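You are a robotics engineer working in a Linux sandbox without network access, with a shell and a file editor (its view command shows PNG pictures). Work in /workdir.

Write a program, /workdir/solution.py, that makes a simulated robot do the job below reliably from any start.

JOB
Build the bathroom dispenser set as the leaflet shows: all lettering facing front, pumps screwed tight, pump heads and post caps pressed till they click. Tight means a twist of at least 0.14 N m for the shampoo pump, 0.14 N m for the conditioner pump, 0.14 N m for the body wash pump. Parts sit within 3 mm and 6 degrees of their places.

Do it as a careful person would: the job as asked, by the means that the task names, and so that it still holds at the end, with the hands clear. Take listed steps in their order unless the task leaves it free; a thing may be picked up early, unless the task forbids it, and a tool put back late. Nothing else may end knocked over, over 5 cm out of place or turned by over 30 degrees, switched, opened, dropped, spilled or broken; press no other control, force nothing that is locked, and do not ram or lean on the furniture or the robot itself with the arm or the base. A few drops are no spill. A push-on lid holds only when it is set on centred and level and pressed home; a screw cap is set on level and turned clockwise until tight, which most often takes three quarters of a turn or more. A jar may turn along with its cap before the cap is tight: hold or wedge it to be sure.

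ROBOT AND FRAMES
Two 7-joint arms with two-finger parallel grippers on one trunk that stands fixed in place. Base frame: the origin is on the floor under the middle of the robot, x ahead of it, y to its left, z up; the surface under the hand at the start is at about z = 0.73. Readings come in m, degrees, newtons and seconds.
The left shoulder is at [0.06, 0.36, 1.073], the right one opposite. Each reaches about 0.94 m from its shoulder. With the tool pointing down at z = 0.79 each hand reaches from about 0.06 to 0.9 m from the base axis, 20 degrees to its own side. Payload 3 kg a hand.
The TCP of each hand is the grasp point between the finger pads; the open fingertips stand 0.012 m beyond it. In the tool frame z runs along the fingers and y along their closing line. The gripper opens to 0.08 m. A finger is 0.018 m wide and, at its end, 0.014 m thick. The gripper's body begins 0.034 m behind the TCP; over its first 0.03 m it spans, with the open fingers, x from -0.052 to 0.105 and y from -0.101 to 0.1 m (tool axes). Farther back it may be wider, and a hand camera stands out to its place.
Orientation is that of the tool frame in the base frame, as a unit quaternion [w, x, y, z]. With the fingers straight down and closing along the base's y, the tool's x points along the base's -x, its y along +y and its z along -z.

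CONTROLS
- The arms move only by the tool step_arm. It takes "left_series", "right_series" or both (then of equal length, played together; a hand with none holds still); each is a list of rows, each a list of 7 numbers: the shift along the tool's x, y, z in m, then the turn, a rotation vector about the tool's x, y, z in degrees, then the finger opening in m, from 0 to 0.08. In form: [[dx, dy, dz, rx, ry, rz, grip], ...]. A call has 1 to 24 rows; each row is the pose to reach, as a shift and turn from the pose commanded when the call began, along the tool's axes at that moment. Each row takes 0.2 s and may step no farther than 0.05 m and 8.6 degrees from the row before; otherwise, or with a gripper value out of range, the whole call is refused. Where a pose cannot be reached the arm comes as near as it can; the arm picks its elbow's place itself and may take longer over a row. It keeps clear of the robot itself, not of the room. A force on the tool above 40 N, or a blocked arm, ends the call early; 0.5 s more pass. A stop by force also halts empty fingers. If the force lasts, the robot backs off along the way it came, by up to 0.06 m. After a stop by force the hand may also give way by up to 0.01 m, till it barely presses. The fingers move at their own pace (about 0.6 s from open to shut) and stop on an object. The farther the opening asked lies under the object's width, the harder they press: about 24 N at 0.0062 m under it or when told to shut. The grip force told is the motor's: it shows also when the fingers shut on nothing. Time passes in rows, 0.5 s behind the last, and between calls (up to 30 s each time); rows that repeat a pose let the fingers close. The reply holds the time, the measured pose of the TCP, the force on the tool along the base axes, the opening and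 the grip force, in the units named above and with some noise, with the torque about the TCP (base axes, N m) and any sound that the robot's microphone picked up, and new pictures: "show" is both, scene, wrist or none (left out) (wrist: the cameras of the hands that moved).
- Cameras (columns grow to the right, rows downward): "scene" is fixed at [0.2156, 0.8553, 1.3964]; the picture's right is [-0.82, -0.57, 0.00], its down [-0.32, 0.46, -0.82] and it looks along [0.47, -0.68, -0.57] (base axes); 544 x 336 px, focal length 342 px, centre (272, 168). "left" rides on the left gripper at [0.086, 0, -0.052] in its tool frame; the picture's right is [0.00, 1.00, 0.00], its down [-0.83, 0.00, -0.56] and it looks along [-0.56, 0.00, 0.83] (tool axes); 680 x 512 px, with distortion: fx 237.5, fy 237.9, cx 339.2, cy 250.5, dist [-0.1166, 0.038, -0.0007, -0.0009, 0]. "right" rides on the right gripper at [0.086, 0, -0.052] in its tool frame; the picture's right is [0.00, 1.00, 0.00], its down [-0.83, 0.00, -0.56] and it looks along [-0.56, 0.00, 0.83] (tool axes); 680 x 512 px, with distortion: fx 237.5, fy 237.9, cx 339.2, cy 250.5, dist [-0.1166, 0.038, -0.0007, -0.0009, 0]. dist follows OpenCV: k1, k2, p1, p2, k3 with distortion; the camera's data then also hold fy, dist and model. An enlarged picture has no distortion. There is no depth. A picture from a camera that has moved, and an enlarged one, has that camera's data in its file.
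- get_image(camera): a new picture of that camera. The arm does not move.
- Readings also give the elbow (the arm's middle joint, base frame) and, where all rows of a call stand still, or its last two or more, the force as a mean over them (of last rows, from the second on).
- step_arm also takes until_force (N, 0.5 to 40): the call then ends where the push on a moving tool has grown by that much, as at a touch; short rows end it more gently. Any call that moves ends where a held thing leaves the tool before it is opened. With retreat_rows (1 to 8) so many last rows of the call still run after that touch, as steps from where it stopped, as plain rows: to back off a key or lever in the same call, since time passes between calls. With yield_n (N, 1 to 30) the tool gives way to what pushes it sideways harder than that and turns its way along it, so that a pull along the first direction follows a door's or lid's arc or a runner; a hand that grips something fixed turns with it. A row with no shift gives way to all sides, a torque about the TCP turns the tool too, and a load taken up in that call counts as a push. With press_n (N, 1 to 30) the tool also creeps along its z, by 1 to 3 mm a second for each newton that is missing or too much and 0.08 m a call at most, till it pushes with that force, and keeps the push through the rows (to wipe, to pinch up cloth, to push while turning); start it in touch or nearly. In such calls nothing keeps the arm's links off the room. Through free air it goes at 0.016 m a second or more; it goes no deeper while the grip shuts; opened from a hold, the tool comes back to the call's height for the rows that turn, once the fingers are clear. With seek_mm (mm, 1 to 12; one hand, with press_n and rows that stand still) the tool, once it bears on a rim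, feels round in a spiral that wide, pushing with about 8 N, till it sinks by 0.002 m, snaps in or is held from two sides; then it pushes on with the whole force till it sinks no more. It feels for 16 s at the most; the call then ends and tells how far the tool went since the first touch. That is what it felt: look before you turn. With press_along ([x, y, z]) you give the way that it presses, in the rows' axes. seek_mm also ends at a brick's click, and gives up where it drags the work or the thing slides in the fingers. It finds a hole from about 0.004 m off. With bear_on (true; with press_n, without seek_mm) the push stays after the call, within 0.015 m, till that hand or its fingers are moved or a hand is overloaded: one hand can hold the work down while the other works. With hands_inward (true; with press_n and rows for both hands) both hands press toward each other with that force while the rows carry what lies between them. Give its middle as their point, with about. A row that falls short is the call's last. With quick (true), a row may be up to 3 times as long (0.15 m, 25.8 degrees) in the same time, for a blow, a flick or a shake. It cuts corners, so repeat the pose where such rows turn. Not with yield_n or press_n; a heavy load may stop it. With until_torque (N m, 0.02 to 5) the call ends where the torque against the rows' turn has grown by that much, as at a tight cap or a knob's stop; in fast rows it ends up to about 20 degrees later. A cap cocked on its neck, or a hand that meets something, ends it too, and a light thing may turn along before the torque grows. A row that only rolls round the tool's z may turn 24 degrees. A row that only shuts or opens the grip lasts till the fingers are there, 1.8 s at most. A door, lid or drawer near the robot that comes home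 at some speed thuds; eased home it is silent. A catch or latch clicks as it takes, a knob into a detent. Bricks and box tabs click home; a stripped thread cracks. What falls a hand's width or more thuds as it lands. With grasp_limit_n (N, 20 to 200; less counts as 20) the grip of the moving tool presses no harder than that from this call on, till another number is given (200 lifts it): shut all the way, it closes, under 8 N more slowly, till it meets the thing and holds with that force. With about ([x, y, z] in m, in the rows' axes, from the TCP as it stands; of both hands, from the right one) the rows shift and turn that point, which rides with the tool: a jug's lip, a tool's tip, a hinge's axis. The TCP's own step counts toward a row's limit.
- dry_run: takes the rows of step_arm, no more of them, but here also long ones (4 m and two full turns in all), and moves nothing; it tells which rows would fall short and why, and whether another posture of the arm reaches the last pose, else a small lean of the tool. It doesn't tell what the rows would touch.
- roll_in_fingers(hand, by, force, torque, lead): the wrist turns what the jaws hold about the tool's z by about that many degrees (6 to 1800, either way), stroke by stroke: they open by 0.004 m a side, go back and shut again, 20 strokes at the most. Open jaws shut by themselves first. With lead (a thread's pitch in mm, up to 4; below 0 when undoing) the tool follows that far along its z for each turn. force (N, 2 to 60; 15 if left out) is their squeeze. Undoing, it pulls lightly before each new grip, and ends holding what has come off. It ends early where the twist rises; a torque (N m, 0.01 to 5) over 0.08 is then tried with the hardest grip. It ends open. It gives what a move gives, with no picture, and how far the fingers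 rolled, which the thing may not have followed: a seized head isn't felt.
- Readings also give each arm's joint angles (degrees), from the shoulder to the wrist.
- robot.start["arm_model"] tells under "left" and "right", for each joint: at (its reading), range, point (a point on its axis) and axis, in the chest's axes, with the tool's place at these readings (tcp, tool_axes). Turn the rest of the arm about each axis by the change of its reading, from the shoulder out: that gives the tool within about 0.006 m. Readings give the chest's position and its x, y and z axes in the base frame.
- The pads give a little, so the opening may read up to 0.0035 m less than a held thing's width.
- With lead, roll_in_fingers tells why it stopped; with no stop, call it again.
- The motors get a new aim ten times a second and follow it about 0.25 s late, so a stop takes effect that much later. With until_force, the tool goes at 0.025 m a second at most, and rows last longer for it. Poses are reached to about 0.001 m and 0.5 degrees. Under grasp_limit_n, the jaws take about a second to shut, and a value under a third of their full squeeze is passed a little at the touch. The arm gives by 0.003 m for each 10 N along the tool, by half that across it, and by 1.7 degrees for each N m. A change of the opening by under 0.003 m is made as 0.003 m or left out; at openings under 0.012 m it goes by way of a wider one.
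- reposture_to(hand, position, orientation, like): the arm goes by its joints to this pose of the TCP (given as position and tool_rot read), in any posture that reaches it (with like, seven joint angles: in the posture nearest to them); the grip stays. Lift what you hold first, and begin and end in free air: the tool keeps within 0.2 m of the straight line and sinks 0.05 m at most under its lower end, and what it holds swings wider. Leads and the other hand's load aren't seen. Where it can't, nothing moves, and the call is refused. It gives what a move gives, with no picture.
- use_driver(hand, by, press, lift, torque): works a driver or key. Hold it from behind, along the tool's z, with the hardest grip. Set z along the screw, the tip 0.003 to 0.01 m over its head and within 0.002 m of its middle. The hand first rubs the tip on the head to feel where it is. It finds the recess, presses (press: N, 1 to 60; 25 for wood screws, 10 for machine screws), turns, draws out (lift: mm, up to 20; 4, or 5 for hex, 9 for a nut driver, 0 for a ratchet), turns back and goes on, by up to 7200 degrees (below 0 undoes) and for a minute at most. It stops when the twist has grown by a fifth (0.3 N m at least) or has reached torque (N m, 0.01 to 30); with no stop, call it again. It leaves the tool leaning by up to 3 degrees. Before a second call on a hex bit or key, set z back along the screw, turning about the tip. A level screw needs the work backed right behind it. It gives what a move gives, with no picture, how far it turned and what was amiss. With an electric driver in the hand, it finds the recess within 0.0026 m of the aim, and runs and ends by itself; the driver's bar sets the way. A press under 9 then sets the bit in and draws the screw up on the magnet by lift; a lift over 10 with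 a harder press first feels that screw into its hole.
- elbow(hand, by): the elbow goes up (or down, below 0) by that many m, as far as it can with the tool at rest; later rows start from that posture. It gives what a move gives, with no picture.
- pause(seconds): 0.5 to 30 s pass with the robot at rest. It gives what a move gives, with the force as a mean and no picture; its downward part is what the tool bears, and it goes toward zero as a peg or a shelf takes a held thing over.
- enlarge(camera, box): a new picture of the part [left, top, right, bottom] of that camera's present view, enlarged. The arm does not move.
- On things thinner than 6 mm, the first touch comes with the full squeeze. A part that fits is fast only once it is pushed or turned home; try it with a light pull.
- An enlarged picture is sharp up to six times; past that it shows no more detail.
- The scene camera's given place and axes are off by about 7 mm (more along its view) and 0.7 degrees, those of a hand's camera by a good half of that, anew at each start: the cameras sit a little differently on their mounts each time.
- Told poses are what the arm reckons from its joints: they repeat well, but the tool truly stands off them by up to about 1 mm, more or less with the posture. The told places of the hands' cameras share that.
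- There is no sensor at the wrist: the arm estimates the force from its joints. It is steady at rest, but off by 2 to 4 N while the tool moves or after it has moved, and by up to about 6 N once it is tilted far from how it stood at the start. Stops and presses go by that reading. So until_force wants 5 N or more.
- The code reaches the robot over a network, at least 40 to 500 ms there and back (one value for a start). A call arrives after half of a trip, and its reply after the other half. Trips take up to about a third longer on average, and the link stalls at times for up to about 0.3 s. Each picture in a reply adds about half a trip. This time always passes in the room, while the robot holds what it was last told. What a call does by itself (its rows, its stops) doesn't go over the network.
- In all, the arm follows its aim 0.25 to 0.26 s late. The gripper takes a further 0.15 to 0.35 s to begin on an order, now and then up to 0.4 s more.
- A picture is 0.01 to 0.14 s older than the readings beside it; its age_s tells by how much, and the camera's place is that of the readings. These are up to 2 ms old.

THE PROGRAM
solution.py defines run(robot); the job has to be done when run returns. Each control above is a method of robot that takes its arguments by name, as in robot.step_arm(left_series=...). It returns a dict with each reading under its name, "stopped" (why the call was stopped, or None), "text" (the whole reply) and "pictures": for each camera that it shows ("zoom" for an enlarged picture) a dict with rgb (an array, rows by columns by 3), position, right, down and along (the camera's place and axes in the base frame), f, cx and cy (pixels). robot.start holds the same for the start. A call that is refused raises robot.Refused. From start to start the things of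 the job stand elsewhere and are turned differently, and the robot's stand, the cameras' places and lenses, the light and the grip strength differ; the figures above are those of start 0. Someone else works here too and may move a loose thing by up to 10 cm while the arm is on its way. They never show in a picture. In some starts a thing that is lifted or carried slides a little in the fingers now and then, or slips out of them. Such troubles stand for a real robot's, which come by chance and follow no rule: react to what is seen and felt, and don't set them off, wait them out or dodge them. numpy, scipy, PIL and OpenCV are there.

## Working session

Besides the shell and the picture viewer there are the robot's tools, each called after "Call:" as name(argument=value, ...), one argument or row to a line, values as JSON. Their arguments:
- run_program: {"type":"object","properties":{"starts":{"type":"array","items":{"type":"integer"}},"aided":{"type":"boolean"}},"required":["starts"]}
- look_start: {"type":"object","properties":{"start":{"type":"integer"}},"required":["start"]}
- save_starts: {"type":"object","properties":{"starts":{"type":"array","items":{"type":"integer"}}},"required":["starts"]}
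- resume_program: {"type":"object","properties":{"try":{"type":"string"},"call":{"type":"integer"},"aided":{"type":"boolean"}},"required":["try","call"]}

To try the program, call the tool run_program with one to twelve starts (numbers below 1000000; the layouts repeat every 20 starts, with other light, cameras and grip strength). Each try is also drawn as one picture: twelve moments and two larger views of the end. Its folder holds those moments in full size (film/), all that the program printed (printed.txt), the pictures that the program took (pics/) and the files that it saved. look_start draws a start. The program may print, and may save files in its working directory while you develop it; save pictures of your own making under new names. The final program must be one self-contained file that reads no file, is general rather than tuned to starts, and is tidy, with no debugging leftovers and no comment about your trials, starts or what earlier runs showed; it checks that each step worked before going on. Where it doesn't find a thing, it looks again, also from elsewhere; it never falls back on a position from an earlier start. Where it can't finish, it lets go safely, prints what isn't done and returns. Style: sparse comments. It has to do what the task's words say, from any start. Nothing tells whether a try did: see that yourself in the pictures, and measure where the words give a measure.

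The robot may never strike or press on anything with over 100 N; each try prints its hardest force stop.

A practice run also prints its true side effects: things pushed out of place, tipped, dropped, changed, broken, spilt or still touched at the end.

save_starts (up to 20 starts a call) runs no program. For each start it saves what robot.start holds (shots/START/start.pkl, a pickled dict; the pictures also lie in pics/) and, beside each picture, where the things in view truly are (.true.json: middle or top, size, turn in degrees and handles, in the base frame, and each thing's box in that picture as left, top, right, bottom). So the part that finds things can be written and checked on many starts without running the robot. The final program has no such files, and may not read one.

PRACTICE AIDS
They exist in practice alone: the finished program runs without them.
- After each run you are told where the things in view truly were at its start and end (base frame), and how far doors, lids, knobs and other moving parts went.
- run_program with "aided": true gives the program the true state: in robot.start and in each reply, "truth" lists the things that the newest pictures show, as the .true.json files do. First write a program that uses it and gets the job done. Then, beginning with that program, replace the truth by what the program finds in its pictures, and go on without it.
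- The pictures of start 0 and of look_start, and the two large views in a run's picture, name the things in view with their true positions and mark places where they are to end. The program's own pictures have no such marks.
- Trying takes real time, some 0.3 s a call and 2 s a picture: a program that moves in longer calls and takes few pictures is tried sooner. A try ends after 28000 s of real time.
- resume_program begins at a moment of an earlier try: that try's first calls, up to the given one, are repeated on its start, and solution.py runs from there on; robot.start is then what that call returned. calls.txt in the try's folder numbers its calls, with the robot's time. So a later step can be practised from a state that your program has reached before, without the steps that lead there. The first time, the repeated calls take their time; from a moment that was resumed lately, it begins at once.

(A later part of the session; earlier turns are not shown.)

```bash
cd /workdir/dev; ls; cat b.sh prod.sh; wc -l p*.py; cat p5_bench.py
```

```text
CAL.pkl
L0.pkl
LEAF.pkl
SPOT.pkl
_e.py
_r.py
b.sh
build.sh
dv.py
e1.py
e2.py
e3.py
e4.py
e5.py
e6.py
e7.py
e8.py
e9.py
ed.py
hook.py
ik.py
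lay.py
m.py
old
p0_head.py
p1_fit.py
p2_parts.py
p3_arm.py
p4_scene.py
p5_bench.py
p6_plan.py
p7_job.py
p8_main.py
prod.sh
safe_045.py
sh.py
shares.py
snap.sh
t1.py
t10.py
t11.py
t12.py
t13.py
t14.py
t14f.py
t15.py
t16.py
t17.py
t18.py
t19.py
t2.py
t20.py
t21.py
t22.py
t23.py
t24.py
t25.py
t26.py
t27.py
t28.py
t29.py
t3.py
t30.py
t31.py
t4.py
t40.py
t41.py
t42.py
t43.py
t44.py
t45.py
t46.py
t5.py
t50.py
t51.py
t52.py
t53.py
t54.py
t55.py
t56.py
t57.py
t58.py
t6.py
t60.py
t61.py
t62.py
t63.py
t64.py
t65.py
t66.py
t67.py
t68.py
t69.py
t7.py
t70.py
t71.py
t72.py
t73.py
t74.py
t75.py
t76.py
t77.py
t78.py
t79.py
t8.py
t80.py
t81.py
t82.py
t83.py
t84.py
t85.py
t86.py
t87.py
t88.py
top.py
x1.py
x10.py
x11.py
x12.py
x13.py
x14.py
x15.py
x16.py
x17.py
x18.py
x19.py
x2.py
x20.py
x21.py
x3.py
x4.py
x5.py
x6.py
x7.py
x8.py
x9.py
x_base.py
#!/bin/bash
# dev build; optional: run-prefix call [main file]
cd /workdir/dev
if [ -n "$1" ]; then echo "RESUME='$(ls -d /workdir/runs/$1*|head -1)/state_$2.pkl'" > _r.py; else echo "RESUME=None" > _r.py; fi
./build.sh hook.py _r.py ${3:-x10.py}
#!/bin/bash
cd /workdir/dev
cat p[0-9]*_*.py | grep -v '^\s*note(' > ../solution.py
python3 -c "import ast;ast.parse(open('/workdir/solution.py').read())" && wc -l ../solution.py
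grep -n 'show(\|true_of\|pickle' ../solution.py
    94 p0_head.py
   317 p1_fit.py
    77 p2_parts.py
   278 p3_arm.py
   441 p4_scene.py
   388 p5_bench.py
   242 p6_plan.py
   460 p7_job.py
    11 p8_main.py
  2308 total


# ---------------------------------------------------------------- the bench: what is where, and how to get there

CLOSE = (2, 1.5, 1, 0.7, 0.5)


class Bench:
    ROOM = 20 * MM

    def __init__(self, robot):
        self.robot, self.level = robot, 0.73
        self.arms = [Arm(robot, 'right'), Arm(robot, 'left')]
        self.stand = Stand('stand', DARK)
        names, xs = ('shampoo', 'conditioner', 'body wash'), (-PITCH, 0, PITCH)
        self.bottles = [Bottle(f'{n} bottle', c, mm(x, POCKET_Y, SEAT))
                        for n, c, x in zip(names, (BROWN, GREEN, LIGHT), xs)]
        self.bar = Bar('lock bar', LIGHT, mm(0, POCKET_Y, POST_TOP))
        self.caps = [Cap(f'{n} post cap', DARK, mm(x, POCKET_Y, CAP_SEAT))
                     for n, x in (('left', -POST_X), ('right', POST_X))]
        self.pump_rack, self.plate_rack = PumpRack('pump rack', WOOD), PlateRack('plate rack', WOOD)
        self.pumps = [Pump(f'{n} pump', c, mm(x, POCKET_Y, PUMP_SEAT), host, self.pump_rack)
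                      for n, c, x, host in zip(names, (GOLD, DARK, SILVER), xs, self.bottles)]
        self.heads = [Head(f'{n} pump head', c, mm(x, POCKET_Y, HEAD_SEAT), host)
                      for n, c, x, host in zip(names, (GOLD, DARK, SILVER), xs, self.pumps)]
        self.plates = [kind(f'{n} name plate', c, mm(x, SLOT_Y, SEAT), None, self.plate_rack)
                       for kind, n, c, x in zip((Plate, MiddlePlate, Plate), names, (BROWN, GREEN, LIGHT), xs)]
        self.bar_rest = BarRest('rest', WOOD)
        self.parts = [*self.bottles, self.bar, *self.caps, *self.pumps, *self.heads, *self.plates[::2], self.plates[1]]
        self.things = [self.pump_rack, self.stand, *self.bottles, self.plate_rack, self.bar, *self.heads, *self.caps,
                       *self.pumps, *self.plates, self.bar_rest]
        self.table = self.table_size = self.leaflet = None
        self.fixtures, self.views, self.surveys, self.stale = [], [], 0, True

    # ---- room

    def standing(self, *but):
        held = [arm.load for arm in self.arms]
        return [t for t in self.things if t.pose is not None and t not in (*but, *held)]

    def solids(self, *but):
        return self.fixtures + [t.solid() for t in self.standing(*but)]

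    def fallen(self, part):
        if not (part.rests and part.loose()) or part.pose is None:
            return False
        return tilt_of(part.pose) > 5 or part.pose[2, 3] > self.level + 4 * MM

    def gaps(self, balls, T, solids, most=ROOM):
        return np.array([shape.gap(balls, inv(O) @ T, most) for shape, O in solids])

    def is_free(self, arm, T, gap):
        return arm.slack(T) > 0 and self.gaps(arm.balls(), T, self.solids()).min() > gap

    def on_table(self, P, margin):
        return (np.abs(apply(inv(self.table), P))[..., :2] < self.table_size * MM / 2 - margin).all()

    def move_stand(self, T):
        """Notes a new pose of the stand and of what is on it."""
        for part in self.parts:
            if part.seated:
                part.pose = T @ inv(self.stand.pose) @ part.pose
        self.stand.pose = T

    def ceiling(self):
        """A height over all loose things, wherever they may have been moved."""
        tops = [apply(T, shape.corners())[:, 2].max() for shape, T in self.solids()[len(self.fixtures):]]
        return max([self.level + 0.14] + tops) + 0.012

    def route(self, arm, start, goal, balls, solids, floor, care=0.7):
        """The lowest way from start to goal that keeps clear and crosses above floor, as poses to pass, or None.
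        The last three are its way down from that height. Near the ends it keeps the share care of their clearance."""
        ends = [(care * self.gaps(balls, T, solids, 0.03) - 1.5 * MM, T[:2, 3]) for T in (start, goal)]
        widening = 0.2 * care * (np.arange(len(solids)) > 0)

        def clear(T):
            needs = [gaps + widening * np.linalg.norm(T[:2, 3] - place) for gaps, place in ends]
            return (self.gaps(balls, T, solids) >= np.minimum(np.minimum(*needs), 0.75 * self.ROOM)).all()

        def above_floor(T):
            return raised(T, max(0, floor - apply(T, balls[:, :3])[:, 2].min()))

        for lift, out in itertools.product(np.arange(0, 0.3, 0.02), (0, 0.08)):
            a, d = start @ frame(-EZ * out), goal @ frame(-EZ * out)
            b, c = (raised(T, max(above_floor(a)[2, 3], above_floor(d)[2, 3]) + lift - T[2, 3]) for T in (a, d))
            middle, across = (b + c)[:3, 3] / 2, unit(np.cross(EZ, (c - b)[:3, 3]))
            pivots = [c[:3, 3], b[:3, 3], middle - 0.05 * EX] if apart(b, c)[1] > 20 else []
            if arm.load and not floor and not out:
                pivots += [p for p in middle + np.outer((0.09, -0.09, 0.18, -0.18), across) if self.on_table(p, 0.07)]
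            for turn in [[]] + [[frame(p, b[:3, :3]), frame(p, c[:3, :3])] for p in pivots]:
                vias = [arm.within_reach(T) for T in (a, b, *turn, c, above_floor(d), d)] + [goal]
                path = [T for p, q in zip([start] + vias, vias) for T in arm.line(p, q, 0.02, eased=False)]
                if all(arm.slack(T) > 0 for T in turn) and all(clear(T) for T in path[::-4] + path):
                    return vias
        return None

    def move(self, arm, goal, low=False):
        """Goes to goal over the top of all loose things, or low between them, and feels its way down."""
        floor, step = (0.0, 0.025) if low else (self.ceiling(), 0.045)
        routes = (self.route(arm, arm.aim, goal, arm.balls(), self.solids(), floor, care) for care in (0.7, 0.35, 0.1))
        vias = next(filter(None, routes), None)
        if vias is None:
            raise Trouble(f'no clear way for the {arm.side} arm')
        if vias[-3][2, 3] - goal[2, 3] < 0.01:
            return arm.go(*vias, step=step)
        arm.go(*vias[:-2], step=step)
        if arm.feel(*vias[-2:], step=0.012, force=10):
            raise Trouble(f'the {arm.side} hand met something on its way down')

    def clearing(self, arm, T):
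        """A pose over T where the arm has room to change its posture."""
        lift = self.ceiling() + 0.07 - apply(T, arm.balls()[:, :3])[:, 2].min()
        return arm.within_reach(raised(T, max(lift, 0)), 0.3)

    def come_out(self, arm):
        """Brings an elbow that has swung aside back; leaves a cramped place away from the shoulder first."""
        carries_low = arm.load and arm.load.low
        if arm.elbow_out or not carries_low and arm.swung(90 if arm.load else 50):
            outward = arm.within_reach(raised(arm.aim, 0.02), 0.32)
            if arm.elbow_out and self.is_free(arm, outward, 0.008):
                self.move(arm, outward, low=True)
            self.move(arm, self.clearing(arm, arm.aim))
            arm.unwind()

    def park(self, arm):
        if not arm.parked():
            self.come_out(arm)
            self.move(arm, arm.home)
            arm.unwind()

    def travel(self, arm, goal, low=False, then=None):
        """Parks the other arm and goes to goal, with the elbow swung out if the pose that comes then needs it."""
        self.park(next(other for other in self.arms if other is not arm))
        self.come_out(arm)
        if then is not None and arm.cramped(then):
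            self.move(arm, self.clearing(arm, goal))
            arm.reposture(arm.aim, ELBOW_OUT)
        self.move(arm, goal, low)

    def viewpoints(self, arm, point, distance, off):
        """Free poses from which the hand's camera sees the point."""
        poses = [arm.within_reach(arm.facing(point, distance, yaw, 0, off)) for yaw in range(0, 360, 15)]
        return [T for T in poses if arm.would_see(T, point) and self.is_free(arm, T, 0.75 * self.ROOM)]

    # ---- surveying

    def survey(self):
        """Pictures of the table from each hand, from other places than the last time."""
        stops = (500, 450), (720, 420), (720, 140), (500, 110), (420, 290)
        dx, dy, yaw = ((0, 0, 0), (-40, 50, 20), (-20, -50, -20))[self.surveys % 3]
        self.views, self.surveys = [], self.surveys + 1
        for arm in self.arms:
            arm.opening = 0.08
            for x, y in stops:
                self.travel(arm, arm.within_reach(mm(x + dx, arm.sign * (y + dy), 1090, arm.sign * yaw) @ DOWN))
                arm.unwind()
                self.views.append(arm.look(box=[120, 0, 560, 330]))
            if arm.fingers is None:
                arm.lens.table = table_tint(self.views[-len(stops):], self.level)
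                arm.sight_fingers()

    def look_round(self):
        """Surveys the table, up to three times while something is missing, and notes where each thing is."""
        for part in self.parts:
            if part.pose is not None and (part.misses > 1 or part.lost_at is not None):
                part.lose(part.pose[:3, 3])
        for _ in range(3):
            self.survey()
            if all(arm.calibrated for arm in self.arms):
                self.find_stand()
            else:
                self.take_stock([self.pump_rack, self.stand])
                if self.stand.pose is None:
                    raise Trouble('the stand was not found')
                for arm in self.arms[::-1]:
                    self.calibrate(arm)
                self.pump_rack.pose = None
            self.take_stock([t for t in self.things if t.loose() and t is not self.stand])
            if all(t.pose is not None for t in self.things if t.loose()):
                break
        self.stale = False

    def find_stand(self):
        """Finds the stand, with what is on it, in the survey pictures."""
        whole, T = Shape(3).include(STAND, ZERO), self.stand.pose
        for part in self.parts:
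            if part.seated:
                whole.include(part.shape, part.goal[:3, 3])
        if T is None:
            T = self.plan([]).find(self.stand)
            if T is None:
                raise Trouble('the stand was not found')
        views, best = nearest(self.views, T[:3, 3], 4), (T, 0.0)
        for span, turns_tried, step in ((8, (-4, -2, 0, 2, 4), 2), (115, range(-60, 61, 4), 4)):
            guesses = [T @ mm(yaw=a + back) for a in turns_tried for back in (0, 180)[:1 + (self.stand.pose is None)]]
            starts = search(whole, guesses, views, span, step, keep=3)
            best = max(best, *(fit(whole, G, views, reach=(4, 3, 2, 1.5)) for _, G in starts), key=lambda pair: pair[1])
            note('found', self.stand, *best)
            if best[1] > 0.75:
                break
        if best[1] < 0.55:
            if not any(part.seated for part in self.parts):
                self.stand.pose = None
            raise Trouble('the stand was not found')
        self.move_stand(best[0])

    def plan(self, sought):
        """The plan of the table's open part, less the things that are not sought."""
        plan = Plan(self.views, self.level)
        if self.table is None:
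            self.table, self.table_size = plan.find_table()
        plan.open = plan.inside(self.table @ mm(-35), *(self.table_size - (76, 6)))
        if self.leaflet is None:
            self.leaflet = plan.find_leaflet()
        if self.leaflet is not None:
            plan.open &= ~plan.inside(self.leaflet @ mm(0, 150), 432, 308)
        self.furnish()
        for solid in self.fixtures[1:]:
            plan.explain(*solid, LIGHT)
        for thing in self.standing(*sought):
            plan.explain(*thing.solid(), thing.colour)
        return plan

    def haunts(self, thing):
        """The places off the table where a part that went astray may be: in its place or where it was kept."""
        if thing.lost_at is None or thing.goal is None:
            return []
        places = [(raised(self.stand.pose @ thing.goal, up * MM), None, True) for up in {0.0, thing.proud}]
        if thing.berth:
            rack, slot = thing.berth
            places.append((rack.pose @ slot, rack, False))
        return places

    def take_stock(self, things):
        """Finds these things in the survey pictures."""
        plan, moved = self.plan(things), []
        for thing in things:
            haunts = self.haunts(thing)
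            T = plan.find(thing, [P for P, _, _ in haunts])
            if T is not None and not thing.is_at(T):
                note('found', thing, T)
                moved += [thing, *self.note_move(plan, thing, T)]
            for P, rack, seated in haunts:
                if thing.is_at(P):
                    thing.rack, thing.seated, thing.unchecked = rack, seated, seated and not thing.proud
            for item in (thing, *self.kept_in(thing)):
                if item.pose is not None:
                    plan.explain(*item.solid(), item.colour)
        for thing in moved:
            if thing.face:
                thing.fronts = thing.likenesses()
                for view in self.views:
                    self.read_faces(thing, view)

    def furnish(self):
        """The table's top, which runs on into its neighbours, the wall behind it and the leaflet."""
        length, width = self.table_size
        self.table[2, 3] = self.level
        self.fixtures = [(Shape(1000).box(0, 0, -40, 0, length, 3 * width), self.table),
                         (Shape(1000).box(length / 2 + 50, 0, 0, 900, 100, 3 * width), self.table)]
        if self.leaflet is not None:
            self.fixtures.append((LEAFLET, self.leaflet @ LEAFLET_LEAN))

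    def kept_in(self, rack):
        return [part for part in self.parts if part.rack is rack and part.pose is not None]

    def note_move(self, plan, thing, T):
        """Notes the thing's pose and that of what comes with it. Returns the parts that are new."""
        old, thing.pose = thing.pose, T
        if thing is self.bar and self.bar_rest.pose is None:
            self.bar_rest.pose = raised(T, self.level - T[2, 3])
        if not thing.slots:
            return []
        if old is not None:
            thing.pose = min(twins(T, 180), key=lambda P: apart(P, old)[1])
            for part in self.kept_in(thing):
                part.pose = thing.pose @ inv(old) @ part.pose
            return []
        found, pumps = plan.find_in(thing), thing is self.pump_rack
        first = found.pop(np.argmax([t[0] - t[1] if pumps else t[0] for _, t in found]))
        found.sort(key=lambda pair: pair[1][2 if pumps else 0])
        for part, (P, _) in zip(self.pumps if pumps else self.plates, [first] + found):
            part.pose, part.berth = P, (thing, inv(T) @ P)
        return self.kept_in(thing)

    def calibrate(self, arm):
        """Works out how the hand's camera sits, from its fingers and three sides of the stand."""
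        middle = apply(self.stand.pose, 0.03 * EZ)
        poses = self.viewpoints(arm, middle, 0.27, 15)
        views = []
        for roll in (-45, 45, 120):
            self.travel(arm, min(poses, key=lambda T: abs(arm.roll(T) - arm.sign * roll)))
            arm.unwind()
            views.append(arm.look(apply(self.stand.pose, STAND.corners(0.005))))
        T = search(STAND, [self.stand.pose @ mm(yaw=a + d) for a in (0, 180) for d in (-2, 0, 2)], views, 8, 2)[0][1]
        sight = Sight(STAND, T, views, (1, 1, 0.003, 0, 0, 1))
        refine([arm.fingers, sight], (4, 4, 3, 3, 2, 2, 1.5, 1, 0.7), arm.lens)
        sight.views = views + [v for v in self.views if v.lens is arm.lens]
        refine([arm.fingers, sight], (2, 1.5, 1.2, 0.8, 0.6, 0.5), arm.lens)
        note(f'calibrated {arm.side}', self.stand, sight.pose, sight.share, np.round(arm.lens.error * 1000, 1))
        if sight.share < 0.4:
            raise Trouble('the stand does not look as expected')
        self.stand.pose, self.level, arm.calibrated = sight.pose, sight.pose[2, 3], True

    # ---- looking closely

    def sight(self, arm, thing, spread, spans, enough, least):
        """The thing's pose in a close picture, sought ever wider till enough of its outline shows, and the picture."""
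        others, best = self.solids(thing)[1:], (None, 0.0, None)
        if arm.load:
            others.append((arm.load.shape, arm.pose @ arm.held))
        turnable = bool(thing.outline) or self.fallen(thing)
        spread = np.array(spread) * (1, 1, 1, 1, 1, turnable)
        for span in spans:
            starts, view = [thing.pose], arm.look(apply(thing.pose, thing.shape.corners((span + 2) * MM)))
            if span:
                step = min(3, 0.17 / thing.shape.bounds[1][0])
                count = round((7 + span / 4) / step) * turnable
                guesses = [spun(thing.pose, k * step) for k in range(-count, count + 1)]
                starts.append(search(thing.shape, guesses, [view], span, 1 + span / 40, others)[0][1])
            fits = [fit(thing.shape, P, [view], spread, CLOSE, others) for P in starts]
            T, share = max(fits, key=lambda pair: pair[1])
            note('sight', thing, T, share)
            if share > best[1] + 0.03:
                best = T, share, view
            if best[1] > enough:
                break
        if best[1] < least:
            raise Trouble(f'the {thing.name} is not where it was')
        return best[::2]

    def locate(self, arm, thing):
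        """Looks whether the thing is where it was, and notes its exact pose. Returns the picture."""
        thing.pose, view = self.sight(arm, thing, (1, 1, 4e-4, 0, 0, 1), (8, 24), 0.68, 0.42)
        return view

    def examine(self, part, middle):
        """Looks from three sides how a part lies that may have tumbled near this point."""
        others = self.solids(part)[1:]
        options = [(arm, T) for arm in self.arms for distance in (0.22, 0.3)
                   for T in self.viewpoints(arm, middle, distance, 5)
                   if not hidden(middle[None], arm.eye(T), others)[0]]
        self.views = []
        while options and len(self.views) < 3:
            arm, T = min(options, key=lambda pair: pair[1][2, 3] + apart(pair[0].aim, pair[1])[0] / 5)
            arm.opening = 0.08
            self.travel(arm, T)
            self.views.append(arm.look(middle + CUBE * (0.07, 0.07, 0.02)))
            options = [pair for pair in options if apart(pair[1], T)[1] > 50]
        if self.views:
            part.lose(middle)
            self.take_stock([part])

    def read_faces(self, thing, view):
        """Rules out blank faces as the thing's front, and turns its pose to the likeliest of the others."""
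        others, fronts = self.solids(thing)[1:], [thing.pose @ F for F in thing.fronts]
        for T in fronts:
            quality = faces(view.eye(), thing.face, T, others) * view.scale(T[:3, 3])
            if len(fronts) > 1 and quality > 330 and view.shows(face_points(thing.face, T).reshape(-1, 3)).all():
                contrast = lettering(view, thing.face, T)
                note('face', thing, T, contrast, quality)
                if contrast > 0.035:
                    fronts = [T]
                elif contrast < 0.018:
                    fronts = [P for P in fronts if P is not T]
        thing.pose = min(fronts, key=lambda T: apart(T, self.stand.pose)[1])
        thing.fronts = [inv(thing.pose) @ T for T in fronts]

    def find_front(self, thing):
        """Looks round the thing till its lettered face is known, or known to be turned to the table."""
        been = []
        while len(thing.fronts) > 1 and any((thing.pose @ F)[2, 1] < 0.3 for F in thing.fronts):
            middle, others = apply(thing.pose, EZ * MM * np.mean(thing.face[2:])), self.solids(thing)[1:]

            def worth(option):
                arm, T = option
                seen = [faces(arm.eye(T), thing.face, thing.pose @ F, others) for F in thing.fronts]
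                return np.minimum(seen, 0.35).sum() - abs(arm.roll(T)) / 1e4 - apart(arm.aim, T)[0] / 20

            options = [(arm, T) for arm in self.arms for distance in (0.2, 0.28)
                       for T in self.viewpoints(arm, middle, distance, -10) if all(apart(T, B)[1] > 20 for B in been)]
            if not options or len(been) > 4:
                raise Trouble(f'the lettering of the {thing.name} was not seen')
            arm, T = max(options, key=worth)
            been.append(T)
            arm.opening = 0.08
            self.travel(arm, T)
            self.read_faces(thing, self.locate(arm, thing))
```

```bash
cd /workdir/dev; cat p7_job.py
```

```text
# ---------------------------------------------------------------- the job

ATTEMPTS = 9
TAPS = [mm(radius * np.cos(a), radius * np.sin(a)) for radius, count in ((0.9, 5), (1.6, 9), (2.4, 15))
        for a in np.arange(count) * 4 * np.pi / count]


def fit_in_hand(part, T, view, others):
    """The pose of a held part that was at T and may have slid, tipped or rolled, and how much of it shows."""
    def merit(pair):
        D = inv(T) @ pair[0]
        return pair[1] - min(0.19, 0.06 * tilt_of(D)) - min(0.13, 0.05 * abs(yaw_of(D)))

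    jaws, turn = mm(*view.tool[:3, 3] / MM, closing_yaw(view.tool)), 0.02 * bool(part.outline)
    angles, guesses = range(-12, 13, 3), [(T, 2e-3)]
    rolls = angles if part.outline and view.opening < 0.03 else [0]
    for pitches, yaws, tip, keep in (([0], rolls, 2e-3, 2), (angles, [0], 0.02, 3)):
        slid = [jaws @ mm(z=z, pitch=pitch) @ inv(jaws) @ T @ mm(yaw=yaw)
                for z in np.arange(-22, 6) for pitch in pitches for yaw in yaws]
        guesses += [(G, tip) for _, G in search(part.shape, slid, [view], 0, 1.5, others, keep)]
    fits = [fit(part.shape, G, [view], (1e-4, 7e-4, 2e-3, tip / 3, tip, turn), CLOSE, others, jaws)
            for G, tip in guesses]
    note('holdfits', None, None, *[f'{s:.2f}/{tilt_of(inv(T) @ G):.1f}/{yaw_of(inv(T) @ G):.1f}' for G, s in fits])
    return max(fits, key=merit)


class Job(Planner):

    # ---- taking and leaving

    def take(self, part, goal):
        """Looks at the part from close by and grips it in a way that suits goal. Returns the arm."""
        way = self.choose(part, part.pose, goal)
        if way.arm is None:
            raise Trouble(f'the {part.name} is out of reach')
        arm, grasp, part.pose = way.arm, way.grasp, way.start
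        note('pick', part, part.pose, arm.side, way.cost, show(grasp.pose), round(arm.roll(part.pose @ grasp.pose)))
        part.tries[arm, grasp] += 1
        arm.opening, tool = grasp.width + OPEN_TO_TAKE, part.pose @ grasp.pose
        self.travel(arm, arm.hover(tool), then=tool)
        part.misses += 1
        self.locate(arm, part)
        flat = apply(part.pose, part.shape.corners())[:, 2].max() < self.level + 6 * MM
        tool = part.pose @ grasp.pose
        if arm.feel(tool @ frame(-0.025 * EZ), raised(tool, 3 * MM * flat)):
            raise Trouble(f'the fingers met something on the way to the {part.name}')
        if flat:
            for down in (1, 3, 5):
                if self.bears(arm, raised(tool, -down * MM), [raised(tool, (1.5 - down) * MM)]):
                    break
            arm.play([arm.pose] * 3)
            note('flat', None, None, np.round((arm.pose - tool)[:3, 3] / MM, 1), np.round(arm.force, 1))
        arm.grip(0)
        note('gripped', None, None, arm.width * 1000, arm.squeeze)
        if not -0.004 < arm.width - grasp.width < 0.002:
            raise Trouble(f'the {part.name} was not gripped')
        arm.load, arm.held = part, inv(grasp.pose) if flat else inv(arm.pose) @ part.pose
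        arm.source, part.lost_at, part.misses = (part.pose, part.rack, part.seated), None, 0
        return arm

    def pick(self, part, goal):
        arm = self.take(part, goal)
        lift = part.depth + 10 if part.seated or self.fallen(part) else part.draw
        part.rack, part.seated = None, False
        arm.go(raised(arm.aim, lift * MM), step=0.02)
        return arm

    def let_go(self, arm):
        """Opens the fingers and draws back."""
        part, arm.load = arm.load, None
        part.pose = arm.pose @ arm.held
        arm.grip(arm.width + OPEN_TO_LEAVE + MM)
        arm.go(arm.hover(arm.aim))

    def check_hold(self, arm):
        """Looks how the part lies in the fingers: as it did, or slid and tipped."""
        part, T = arm.load, arm.pose @ arm.held
        view, others = arm.look(apply(T, part.shape.corners(0.012))), self.solids()[1:]
        note('HOLD', part, T, view, others, arm.pose)
        found, share = fit_in_hand(part, T, view, others)
        note('sight', part, found, share, 'hold', show(inv(T) @ found))
        if share < 0.4:
            raise Trouble(f'the {part.name} does not lie in the fingers as it should')
        arm.held = inv(arm.pose) @ found

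    def leaving_pose(self, arm, goal):
        """Of the poses that are the same as goal to the held part, the best one to leave it in."""
        part = arm.load
        grasp = Grasp(0, inv(arm.held), arm.width)
        cost, T = self.easiest(arm, part, goal, grasp, part.depth + 12, OPEN_TO_LEAVE, self.solids())
        if not np.isfinite(cost):
            raise Trouble(f'the {part.name} cannot be left there as it is held')
        return T

    def set_down(self, arm, goal, slot=False):
        """Leaves the held part at goal, on the table or in a slot."""
        part = arm.load
        over = raised(goal, (max(part.draw, part.depth) + 5) * MM)
        self.travel(arm, over @ inv(arm.held), part.low, goal @ inv(arm.held))
        if part is not self.stand:
            with contextlib.suppress(Trouble):
                self.check_hold(arm)
        over, tool = over @ inv(arm.held), goal @ inv(arm.held)
        if arm.feel(raised(over, -0.003), raised(tool, 0.01 if slot else 0.004), force=8 + max(0, -arm.force[2])):
            down = not slot and arm.pose[2, 3] < tool[2, 3] + 0.012
        else:
            down = self.lower(arm, tool, 10, 3) if slot else not arm.play([tool] * 4)
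        if not down:
            arm.go(over)
            raise Trouble(f'something is in the way of the {part.name}')
        self.let_go(arm)
        part.pose = goal

    def shift(self, part, goal):
        """Sets the part down elsewhere on the table."""
        arm = self.pick(part, goal)
        self.set_down(arm, self.leaving_pose(arm, goal))
        self.locate(arm, part)
        part.tries.clear()

    def set_up_stand(self):
        aside, spot = self.bottles_in_the_way()
        for bottle in aside:
            self.find_front(bottle)
            self.shift(bottle, self.stopover(bottle, spot @ bottle.goal, (spot, self.stand.pose)))
        if spot is not self.stand.pose:
            self.shift(self.stand, spot)

    # ---- putting a part in

    def check_stand(self, arm, part):
        """Looks where the stand is, and the part that takes this one."""
        self.move_stand(self.sight(arm, self.stand, (2e-3, 2e-3, 1e-3, 0, 0, 0.01), (0, 16), 0.72, 0.5)[0])
        if part.host:
            part.host.pose = self.sight(arm, part.host, (1e-3, 1e-3, 0, 0, 0, 0), (0, 3), 0.5, 0.4)[0]

    def bears(self, arm, T, poses=()):
        """Goes by the poses to T. Returns whether something keeps the hand from getting down there."""
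        if arm.play([*poses, T, T, T]):
            raise Trouble(f'the {arm.side} hand met too much force')
        note('bears', None, None, np.round((arm.pose[:3, 3] - T[:3, 3]) / MM, 1), np.round(arm.force, 1), len(poses))
        return arm.pose[2, 3] - T[2, 3] > 1.4 * MM

    def lower(self, arm, seat, height, snug):
        """Lowers the held part by light steps, and taps round for the way in where it lands on a rim."""
        for up in np.linspace(height, 0, int(np.ceil(height / 2.6)) + 1)[1:]:
            T = raised(seat, up * MM)
            if self.bears(arm, T):
                if arm.pose[2, 3] - seat[2, 3] < snug * MM:
                    break
                T = raised(T, arm.pose[2, 3] - T[2, 3] - 2.8 * MM)
                for tap in TAPS:
                    hop = [raised(P, 4.2 * MM) for P in (arm.aim, arm.aim, tap @ T, tap @ T)]
                    if not self.bears(arm, tap @ T, hop):
                        seat = tap @ seat
                        break
                else:
                    return False
        return True

    def insert(self, arm, part, twist):
        """Brings the held part over its place, looks and lowers it with its ends turned by twist (mm).
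        Returns whether it went in."""
        goal = self.leaving_pose(arm, self.place_of(part))
        spin, over = inv(self.place_of(part)) @ goal, raised(goal, (part.depth - part.drop + 12) * MM) @ inv(arm.held)
        beside = [arm.within_reach(frame(self.stand.pose[:3, :3] @ (0, way * part.aside * MM, up)) @ over)
                  for up in (0.0, 0.04, 0.09) for way in (-1, 1)]
        free = [T for T in beside if part.aside and self.is_free(arm, T, 0.012)]
        self.travel(arm, min(free or [over], key=lambda T: 5 * T[2, 3] + apart(T, arm.aim)[0]), part.low)
        self.check_hold(arm)
        self.check_stand(arm, part)
        if tilt_of(arm.pose @ arm.held) > 5:
            self.leaving_pose(arm, self.place_of(part))
        spin = spun(spin, 0.0 if part.proud else np.degrees(twist * MM / part.shape.bounds[1][0]))
        place = self.place_of(part) @ spin @ inv(arm.held)
        over = raised(place, (part.depth - part.drop + 12) * MM)
        height = (part.rim or part.depth) - part.drop + 2.5
        if free:
            self.move(arm, over, low=True)
        if arm.feel(raised(over, -0.006), raised(place, height * MM)):
            return False
        inside = self.lower(arm, raised(place, part.proud * MM), height - part.proud, max(1.8, part.snug - part.drop))
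        if inside and part.drop:
            arm.play([arm.pose] * 3)
        return inside

    def withdraw(self, arm):
        """Pulls lightly at the held part and draws it out of its place unless it is fast. Returns whether it came."""
        part, start = arm.load, arm.pose
        arm.play([start] * 3)
        if arm.feel(raised(start, 0.01), step=0.002):
            arm.go(start)
            return False
        over = raised(self.place_of(part), (part.depth - part.drop + 12) * MM) @ inv(arm.held)
        arm.feel(raised(arm.aim, max(0, over[2, 3] - arm.aim[2, 3])))
        return True

    def press(self, arm):
        """Pushes down till it clicks. Returns whether it did, or at least holds against a pull."""
        for _ in range(9):
            if 'snap' in arm.sounds or arm.force[2] > 30:
                break
            arm.play([raised(arm.aim, -3 * MM)] * 3)
            note('pressed', None, None, f'{arm.pose[2, 3] / MM:.1f}', np.round(arm.force, 1), arm.sounds)
        arm.play([arm.pose] * 4)
        return 'snap' in arm.sounds or not self.withdraw(arm)

    def free_turn(self, arm, T, way):
        """How far the hand can turn from T: clockwise for way 1, back for -1."""
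        solids = self.solids(*self.pumps)
        for angle in range(8, 320, 8):
            P = T @ mm(yaw=way * angle)
            if abs(arm.roll(T) - way * angle) > 146 or self.gaps(arm.balls(), P, solids).min() < MM:
                return angle - 8
        return 312

    def regrip(self, arm, T):
        """Lets go of the collar and takes it anew at T, with the hand turned back."""
        arm.grip(arm.width + 7 * MM)
        back = raised(T, 0.016) @ mm(yaw=-self.free_turn(arm, raised(T, 0.016), -1))
        arm.go(raised(arm.aim, 0.016), back, raised(back, -0.016))
        arm.grip(0)

    def screw(self, arm, part):
        """Turns the pump till the twist stops the hand three times running. Returns whether it did."""
        arm.play([raised(arm.pose, -2.5 * MM)] * 2)
        arm.load, part.pose = None, arm.pose @ arm.held
        home = (self.stand.pose @ part.goal)[2, 3]
        stops, turned = 0, 0.0
        for _ in range(16):
            room = self.free_turn(arm, arm.aim, 1)
            if room < (48 if turned else 16):
                self.regrip(arm, frame(part.pose[:3, 3] + 15 * MM * EZ, arm.aim[:3, :3]))
                room = self.free_turn(arm, arm.aim, 1)
            start = arm.aim
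            strokes = [start @ mm(z=a * LEAD / 360, yaw=a) for a in range(8, room + 1, 8)]
            stopped = arm.play(strokes + strokes[-1:], until_torque=0.3)
            angle = arm.roll(start) - arm.roll(arm.pose)
            turned += angle
            part.pose[2, 3] = max(home, part.pose[2, 3] - angle * LEAD / 360 * MM)
            stops = 0 if not stopped else stops + 1 if angle < 45 else 1
            note('turned', None, None, turned, f'{arm.pose[2, 3] / MM:.1f}', np.round(arm.force, 1), stops)
            if stops == 3 or turned > 1500:
                break
        arm.load, arm.held = part, inv(arm.pose) @ part.pose
        return stops == 3

    def set_upright(self, arm, plate, side, extra):
        """Pushes a plate upright, and extra mm on, with the shut fingertips; side is 1 if it leans back, else -1."""
        contact, height = (mm(9, 0, 5), 28) if side > 0 else (mm(-9, 0, 12), 25)

        def tips(y, z):
            return self.stand.pose @ plate.goal @ mm(0, side * y, height + z, 90, -33) @ DOWN @ inv(contact)

        arm.grip(0)
        self.travel(arm, tips(10, 12), then=tips(10, 0))
        arm.feel(tips(10, 0), tips(2 - extra, 0), step=0.002)
        arm.go(tips(7, 0), tips(7, 12), step=0.005)
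        arm.go(arm.hover(arm.aim))
        arm.opening = 0.08

    def inspect_plate(self, arm, plate):
        """How a plate leans in its slot, seen from steeply above; None if it is not there."""
        place = self.stand.pose @ plate.goal
        poses = [T for distance in (0.24, 0.28, 0.32) for T in self.viewpoints(arm, place[:3, 3], distance, 15)
                 if apply(inv(place), arm.eye(T))[1] < -0.01]
        if poses:
            self.travel(arm, min(poses, key=lambda T: T[2, 3] + apart(T, arm.aim)[1] / 3000))
        self.check_stand(arm, plate)
        place = self.stand.pose @ plate.goal
        top = overhang(arm.look(apply(place, PLATE.corners(0.005))), place)
        note('overhang', plate, None, top, np.round(apply(inv(place), arm.eye(arm.pose)) / MM), true_of(plate, place))
        return None if top is None else frame(0.0036 * EZ, rot(-EX * np.arctan2(top, 24.4))) @ mm(z=-3.6)

    def inspect(self, arm, part):
        """How the part sits against its place, seen from here or else from other sides; None if it is not there."""
        if part in self.plates:
            return self.inspect_plate(arm, part)
        place, been = self.stand.pose @ part.goal, [arm.aim]
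        spread = (2e-3, 2e-3, 2e-3, 0, 0, 0.05 * bool(part.outline))
        while True:
            view, others = arm.look(apply(place, part.shape.corners(0.005))), self.solids(part)[1:]
            fits = [fit(part.shape, raised(place, z * MM), [view], spread, CLOSE, others) for z in (0, 4, 8)]
            T, share = max(fits, key=lambda pair: pair[1] - 20 * (pair[0][2, 3] - place[2, 3]))
            note('sight', part, T, share, 'placed', show(inv(place) @ T), *[f'{s:.2f}' for G, s in fits])
            if share > 0.45:
                return inv(place) @ T
            poses = [P for P in self.viewpoints(arm, apply(place, part.shape.bounds[0]), 0.2, 0)
                     if all(apart(P, B)[1] > 25 for B in been)]
            if len(been) == 3 or not poses:
                return None
            been.append(min(poses, key=lambda P: arm.eye(P) @ place[:3, 1]))
            self.travel(arm, been[-1])

    def confirm(self, arm, part):
        """Looks whether the part sits in its place, and sets a leaning plate upright."""
        D = self.inspect(arm, part)
        for extra in (0.5, 1.5, 0.0, 2.5):
            if part in self.plates and D is not None and tilt_of(D) > 4.5:
                self.set_upright(arm, part, np.sign(D[1, 2]), extra)
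                D = self.inspect(arm, part)
        if D is None:
            part.lose(self.place_of(part)[:3, 3])
        else:
            part.pose, part.unchecked, part.lost_at = self.stand.pose @ part.goal @ D, False, None
            part.done = np.linalg.norm(D[:3, 3]) < 3 * MM and apart(D, frame())[1] < 6
        if not part.done:
            raise Trouble(f'the {part.name} does not sit in its place')

    def seek(self, part):
        """Looks closely at a small part that may have tumbled: where the survey has it, else where it went astray."""
        if part.falls and (part.tries and part.loose() or part.lost_at is not None):
            spots = [] if part.pose is None else [apply(part.pose, part.grasps[0].pose[:3, 3] * EZ)]
            if part.lost_at is not None:
                spots.append(np.append(part.lost_at, self.level + 0.025))
                near = [P[:3, 3] for P, _, _ in self.haunts(part) if np.linalg.norm(P[:2, 3] - part.lost_at) < 0.1]
                spots += [P for P in near[-1:] if P[2] > self.level + 0.05]
            for spot in spots:
                self.examine(part, spot)
                if part.pose is not None:
                    break
        if part.pose is None:
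            raise Trouble(f'the {part.name} was not found')

    def fetch(self, part):
        """Picks the part up to suit its place, by way of the table if one grasp will not do. Returns the arm."""
        for other in self.in_the_way(part):
            self.shift(other, self.stopover(other, self.place_of(other), [part.pose]))
        for _ in range(7):
            if part in self.plates or not self.fallen(part):
                self.find_front(part)
            stop = self.righting(part) if self.fallen(part) else None
            if stop is None:
                break
            self.shift(part, stop)
        else:
            raise Trouble(f'the {part.name} could not be stood up')
        goal = self.place_of(part)
        cost = self.choose(part, part.pose, goal).cost
        if part.lies and not part.seated and cost > 2:
            detour, T = self.best_stop(part, self.spots_between(part, goal, 0.06), lambda _: [goal])
            if detour < cost:
                self.shift(part, T)
        return self.pick(part, goal)

    def fasten(self, arm, part):
        return self.screw(arm, part) if isinstance(part, Pump) else not part.proud or self.press(arm)

    def put_in(self, part):
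        """Brings the part to its place, fastens it and lets go. Returns the arm."""
        arm = self.take(part, part.pose) if part.seated and part.proud else self.fetch(part)
        for twist in (0, 1, -1):
            arm.sounds = ''
            part.seated = part.seated or self.insert(arm, part, twist) or not self.withdraw(arm)
            if part.seated and part in self.pumps and tilt_of(arm.pose) < 170:
                self.let_go(arm)
                arm = self.take(part, part.pose)
            if part.seated and self.fasten(arm, part):
                part.unchecked = True
                self.let_go(arm)
                return arm
            part.seated = part.seated and not self.withdraw(arm)
        raise Trouble(f'the {part.name} did not go in')

    def install(self, part):
        """Puts the part in, unless it is in already and only has to be checked."""
        self.seek(part)
        place = self.place_of(part)
        if part.unchecked:
            self.find_front(part)
            part.unchecked = any(apart(part.pose, T)[1] < 30 for T in twins(place, part.symmetry))
        if part.unchecked:
            arm = max(self.arms, key=lambda a: min(8, len(self.viewpoints(a, place[:3, 3], 0.24, 15))) - a.parked())
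        else:
            arm = self.put_in(part)
        self.confirm(arm, part)

    # ---- after trouble

    def get_clear(self, arm):
        """Parks the hand, and by the arm's joints where a straight way fails."""
        try:
            self.park(arm)
        except Trouble:
            with contextlib.suppress(Trouble):
                if arm.feel(self.clearing(arm, arm.aim), step=0.012, force=15):
                    return
            arm.reposture(arm.home)

    def put_back(self, arm):
        part, (pose, rack, seated) = arm.load, arm.source
        if rack is self.plate_rack:
            off_slot = apply(inv(rack.pose), pose[:3, 3])[1]
            pose = frame(-off_slot * (abs(off_slot) > 2.5 * MM) * rack.pose[:3, 1]) @ pose
        if not part.low:
            self.get_clear(arm)
        self.set_down(arm, pose, bool(rack or seated))
        part.rack, part.seated = rack, seated

    def back_off(self, arm):
        """Frees the hand and parks it. A part that is in its place stays there; any other goes back."""
        part = arm.load
        if part in self.parts and not part.seated:
            if np.linalg.norm((arm.pose @ arm.held - self.place_of(part))[:2, 3]) < 0.008:
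                part.seated = not self.withdraw(arm)
        if part and part.seated:
            self.let_go(arm)
        elif part:
            self.put_back(arm)
        elif not arm.parked():
            if arm.squeeze > 4:
                arm.grip(arm.width + OPEN_TO_LEAVE)
            with contextlib.suppress(Trouble):
                arm.feel(arm.hover(arm.aim), step=0.012, force=15)
        self.get_clear(arm)

    def abandon(self, arm):
        """Lowers what the hand still holds onto the freest part of the table."""
        part = arm.load
        spots = [mm(x, arm.sign * y, self.level / MM) for x in range(440, 701, 40) for y in range(0, 401, 40)]
        spot = spots[self.free_spots(part, spots, 0.03).argmax()]
        self.travel(arm, frame(spot[:3, 3] + 0.15 * EZ, arm.aim[:3, :3]))
        arm.feel(raised(arm.aim, -0.14), force=8 + max(0, -arm.force[2]))
        self.let_go(arm)

    # ---- the whole

    def persist(self, step, *args):
        """Takes the step; after any trouble backs off, looks round and tries anew."""
        for left in range(ATTEMPTS - 1, -1, -1):
            try:
                if self.stale:
                    for arm in sorted(self.arms, key=Arm.parked) if self.surveys else ():
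                        self.back_off(arm)
                    self.look_round()
                return step(*args)
            except (Trouble, self.robot.Refused) as trouble:
                print(f'Trouble: {trouble}.')
                self.stale = True
                if not left:
                    raise

    def build(self):
        self.persist(self.set_up_stand)
        for part in self.parts:
            self.persist(self.install, part)
        for plate in self.plates[::2]:
            plate.unchecked = True
            self.persist(self.install, plate)

    def finish(self):
        """Leaves the hands empty and clear."""
        for arm in sorted(self.arms, key=Arm.parked) * 2:
            with contextlib.suppress(Trouble, self.robot.Refused):
                self.back_off(arm)
            with contextlib.suppress(Trouble, self.robot.Refused):
                if arm.load:
                    self.abandon(arm)
```

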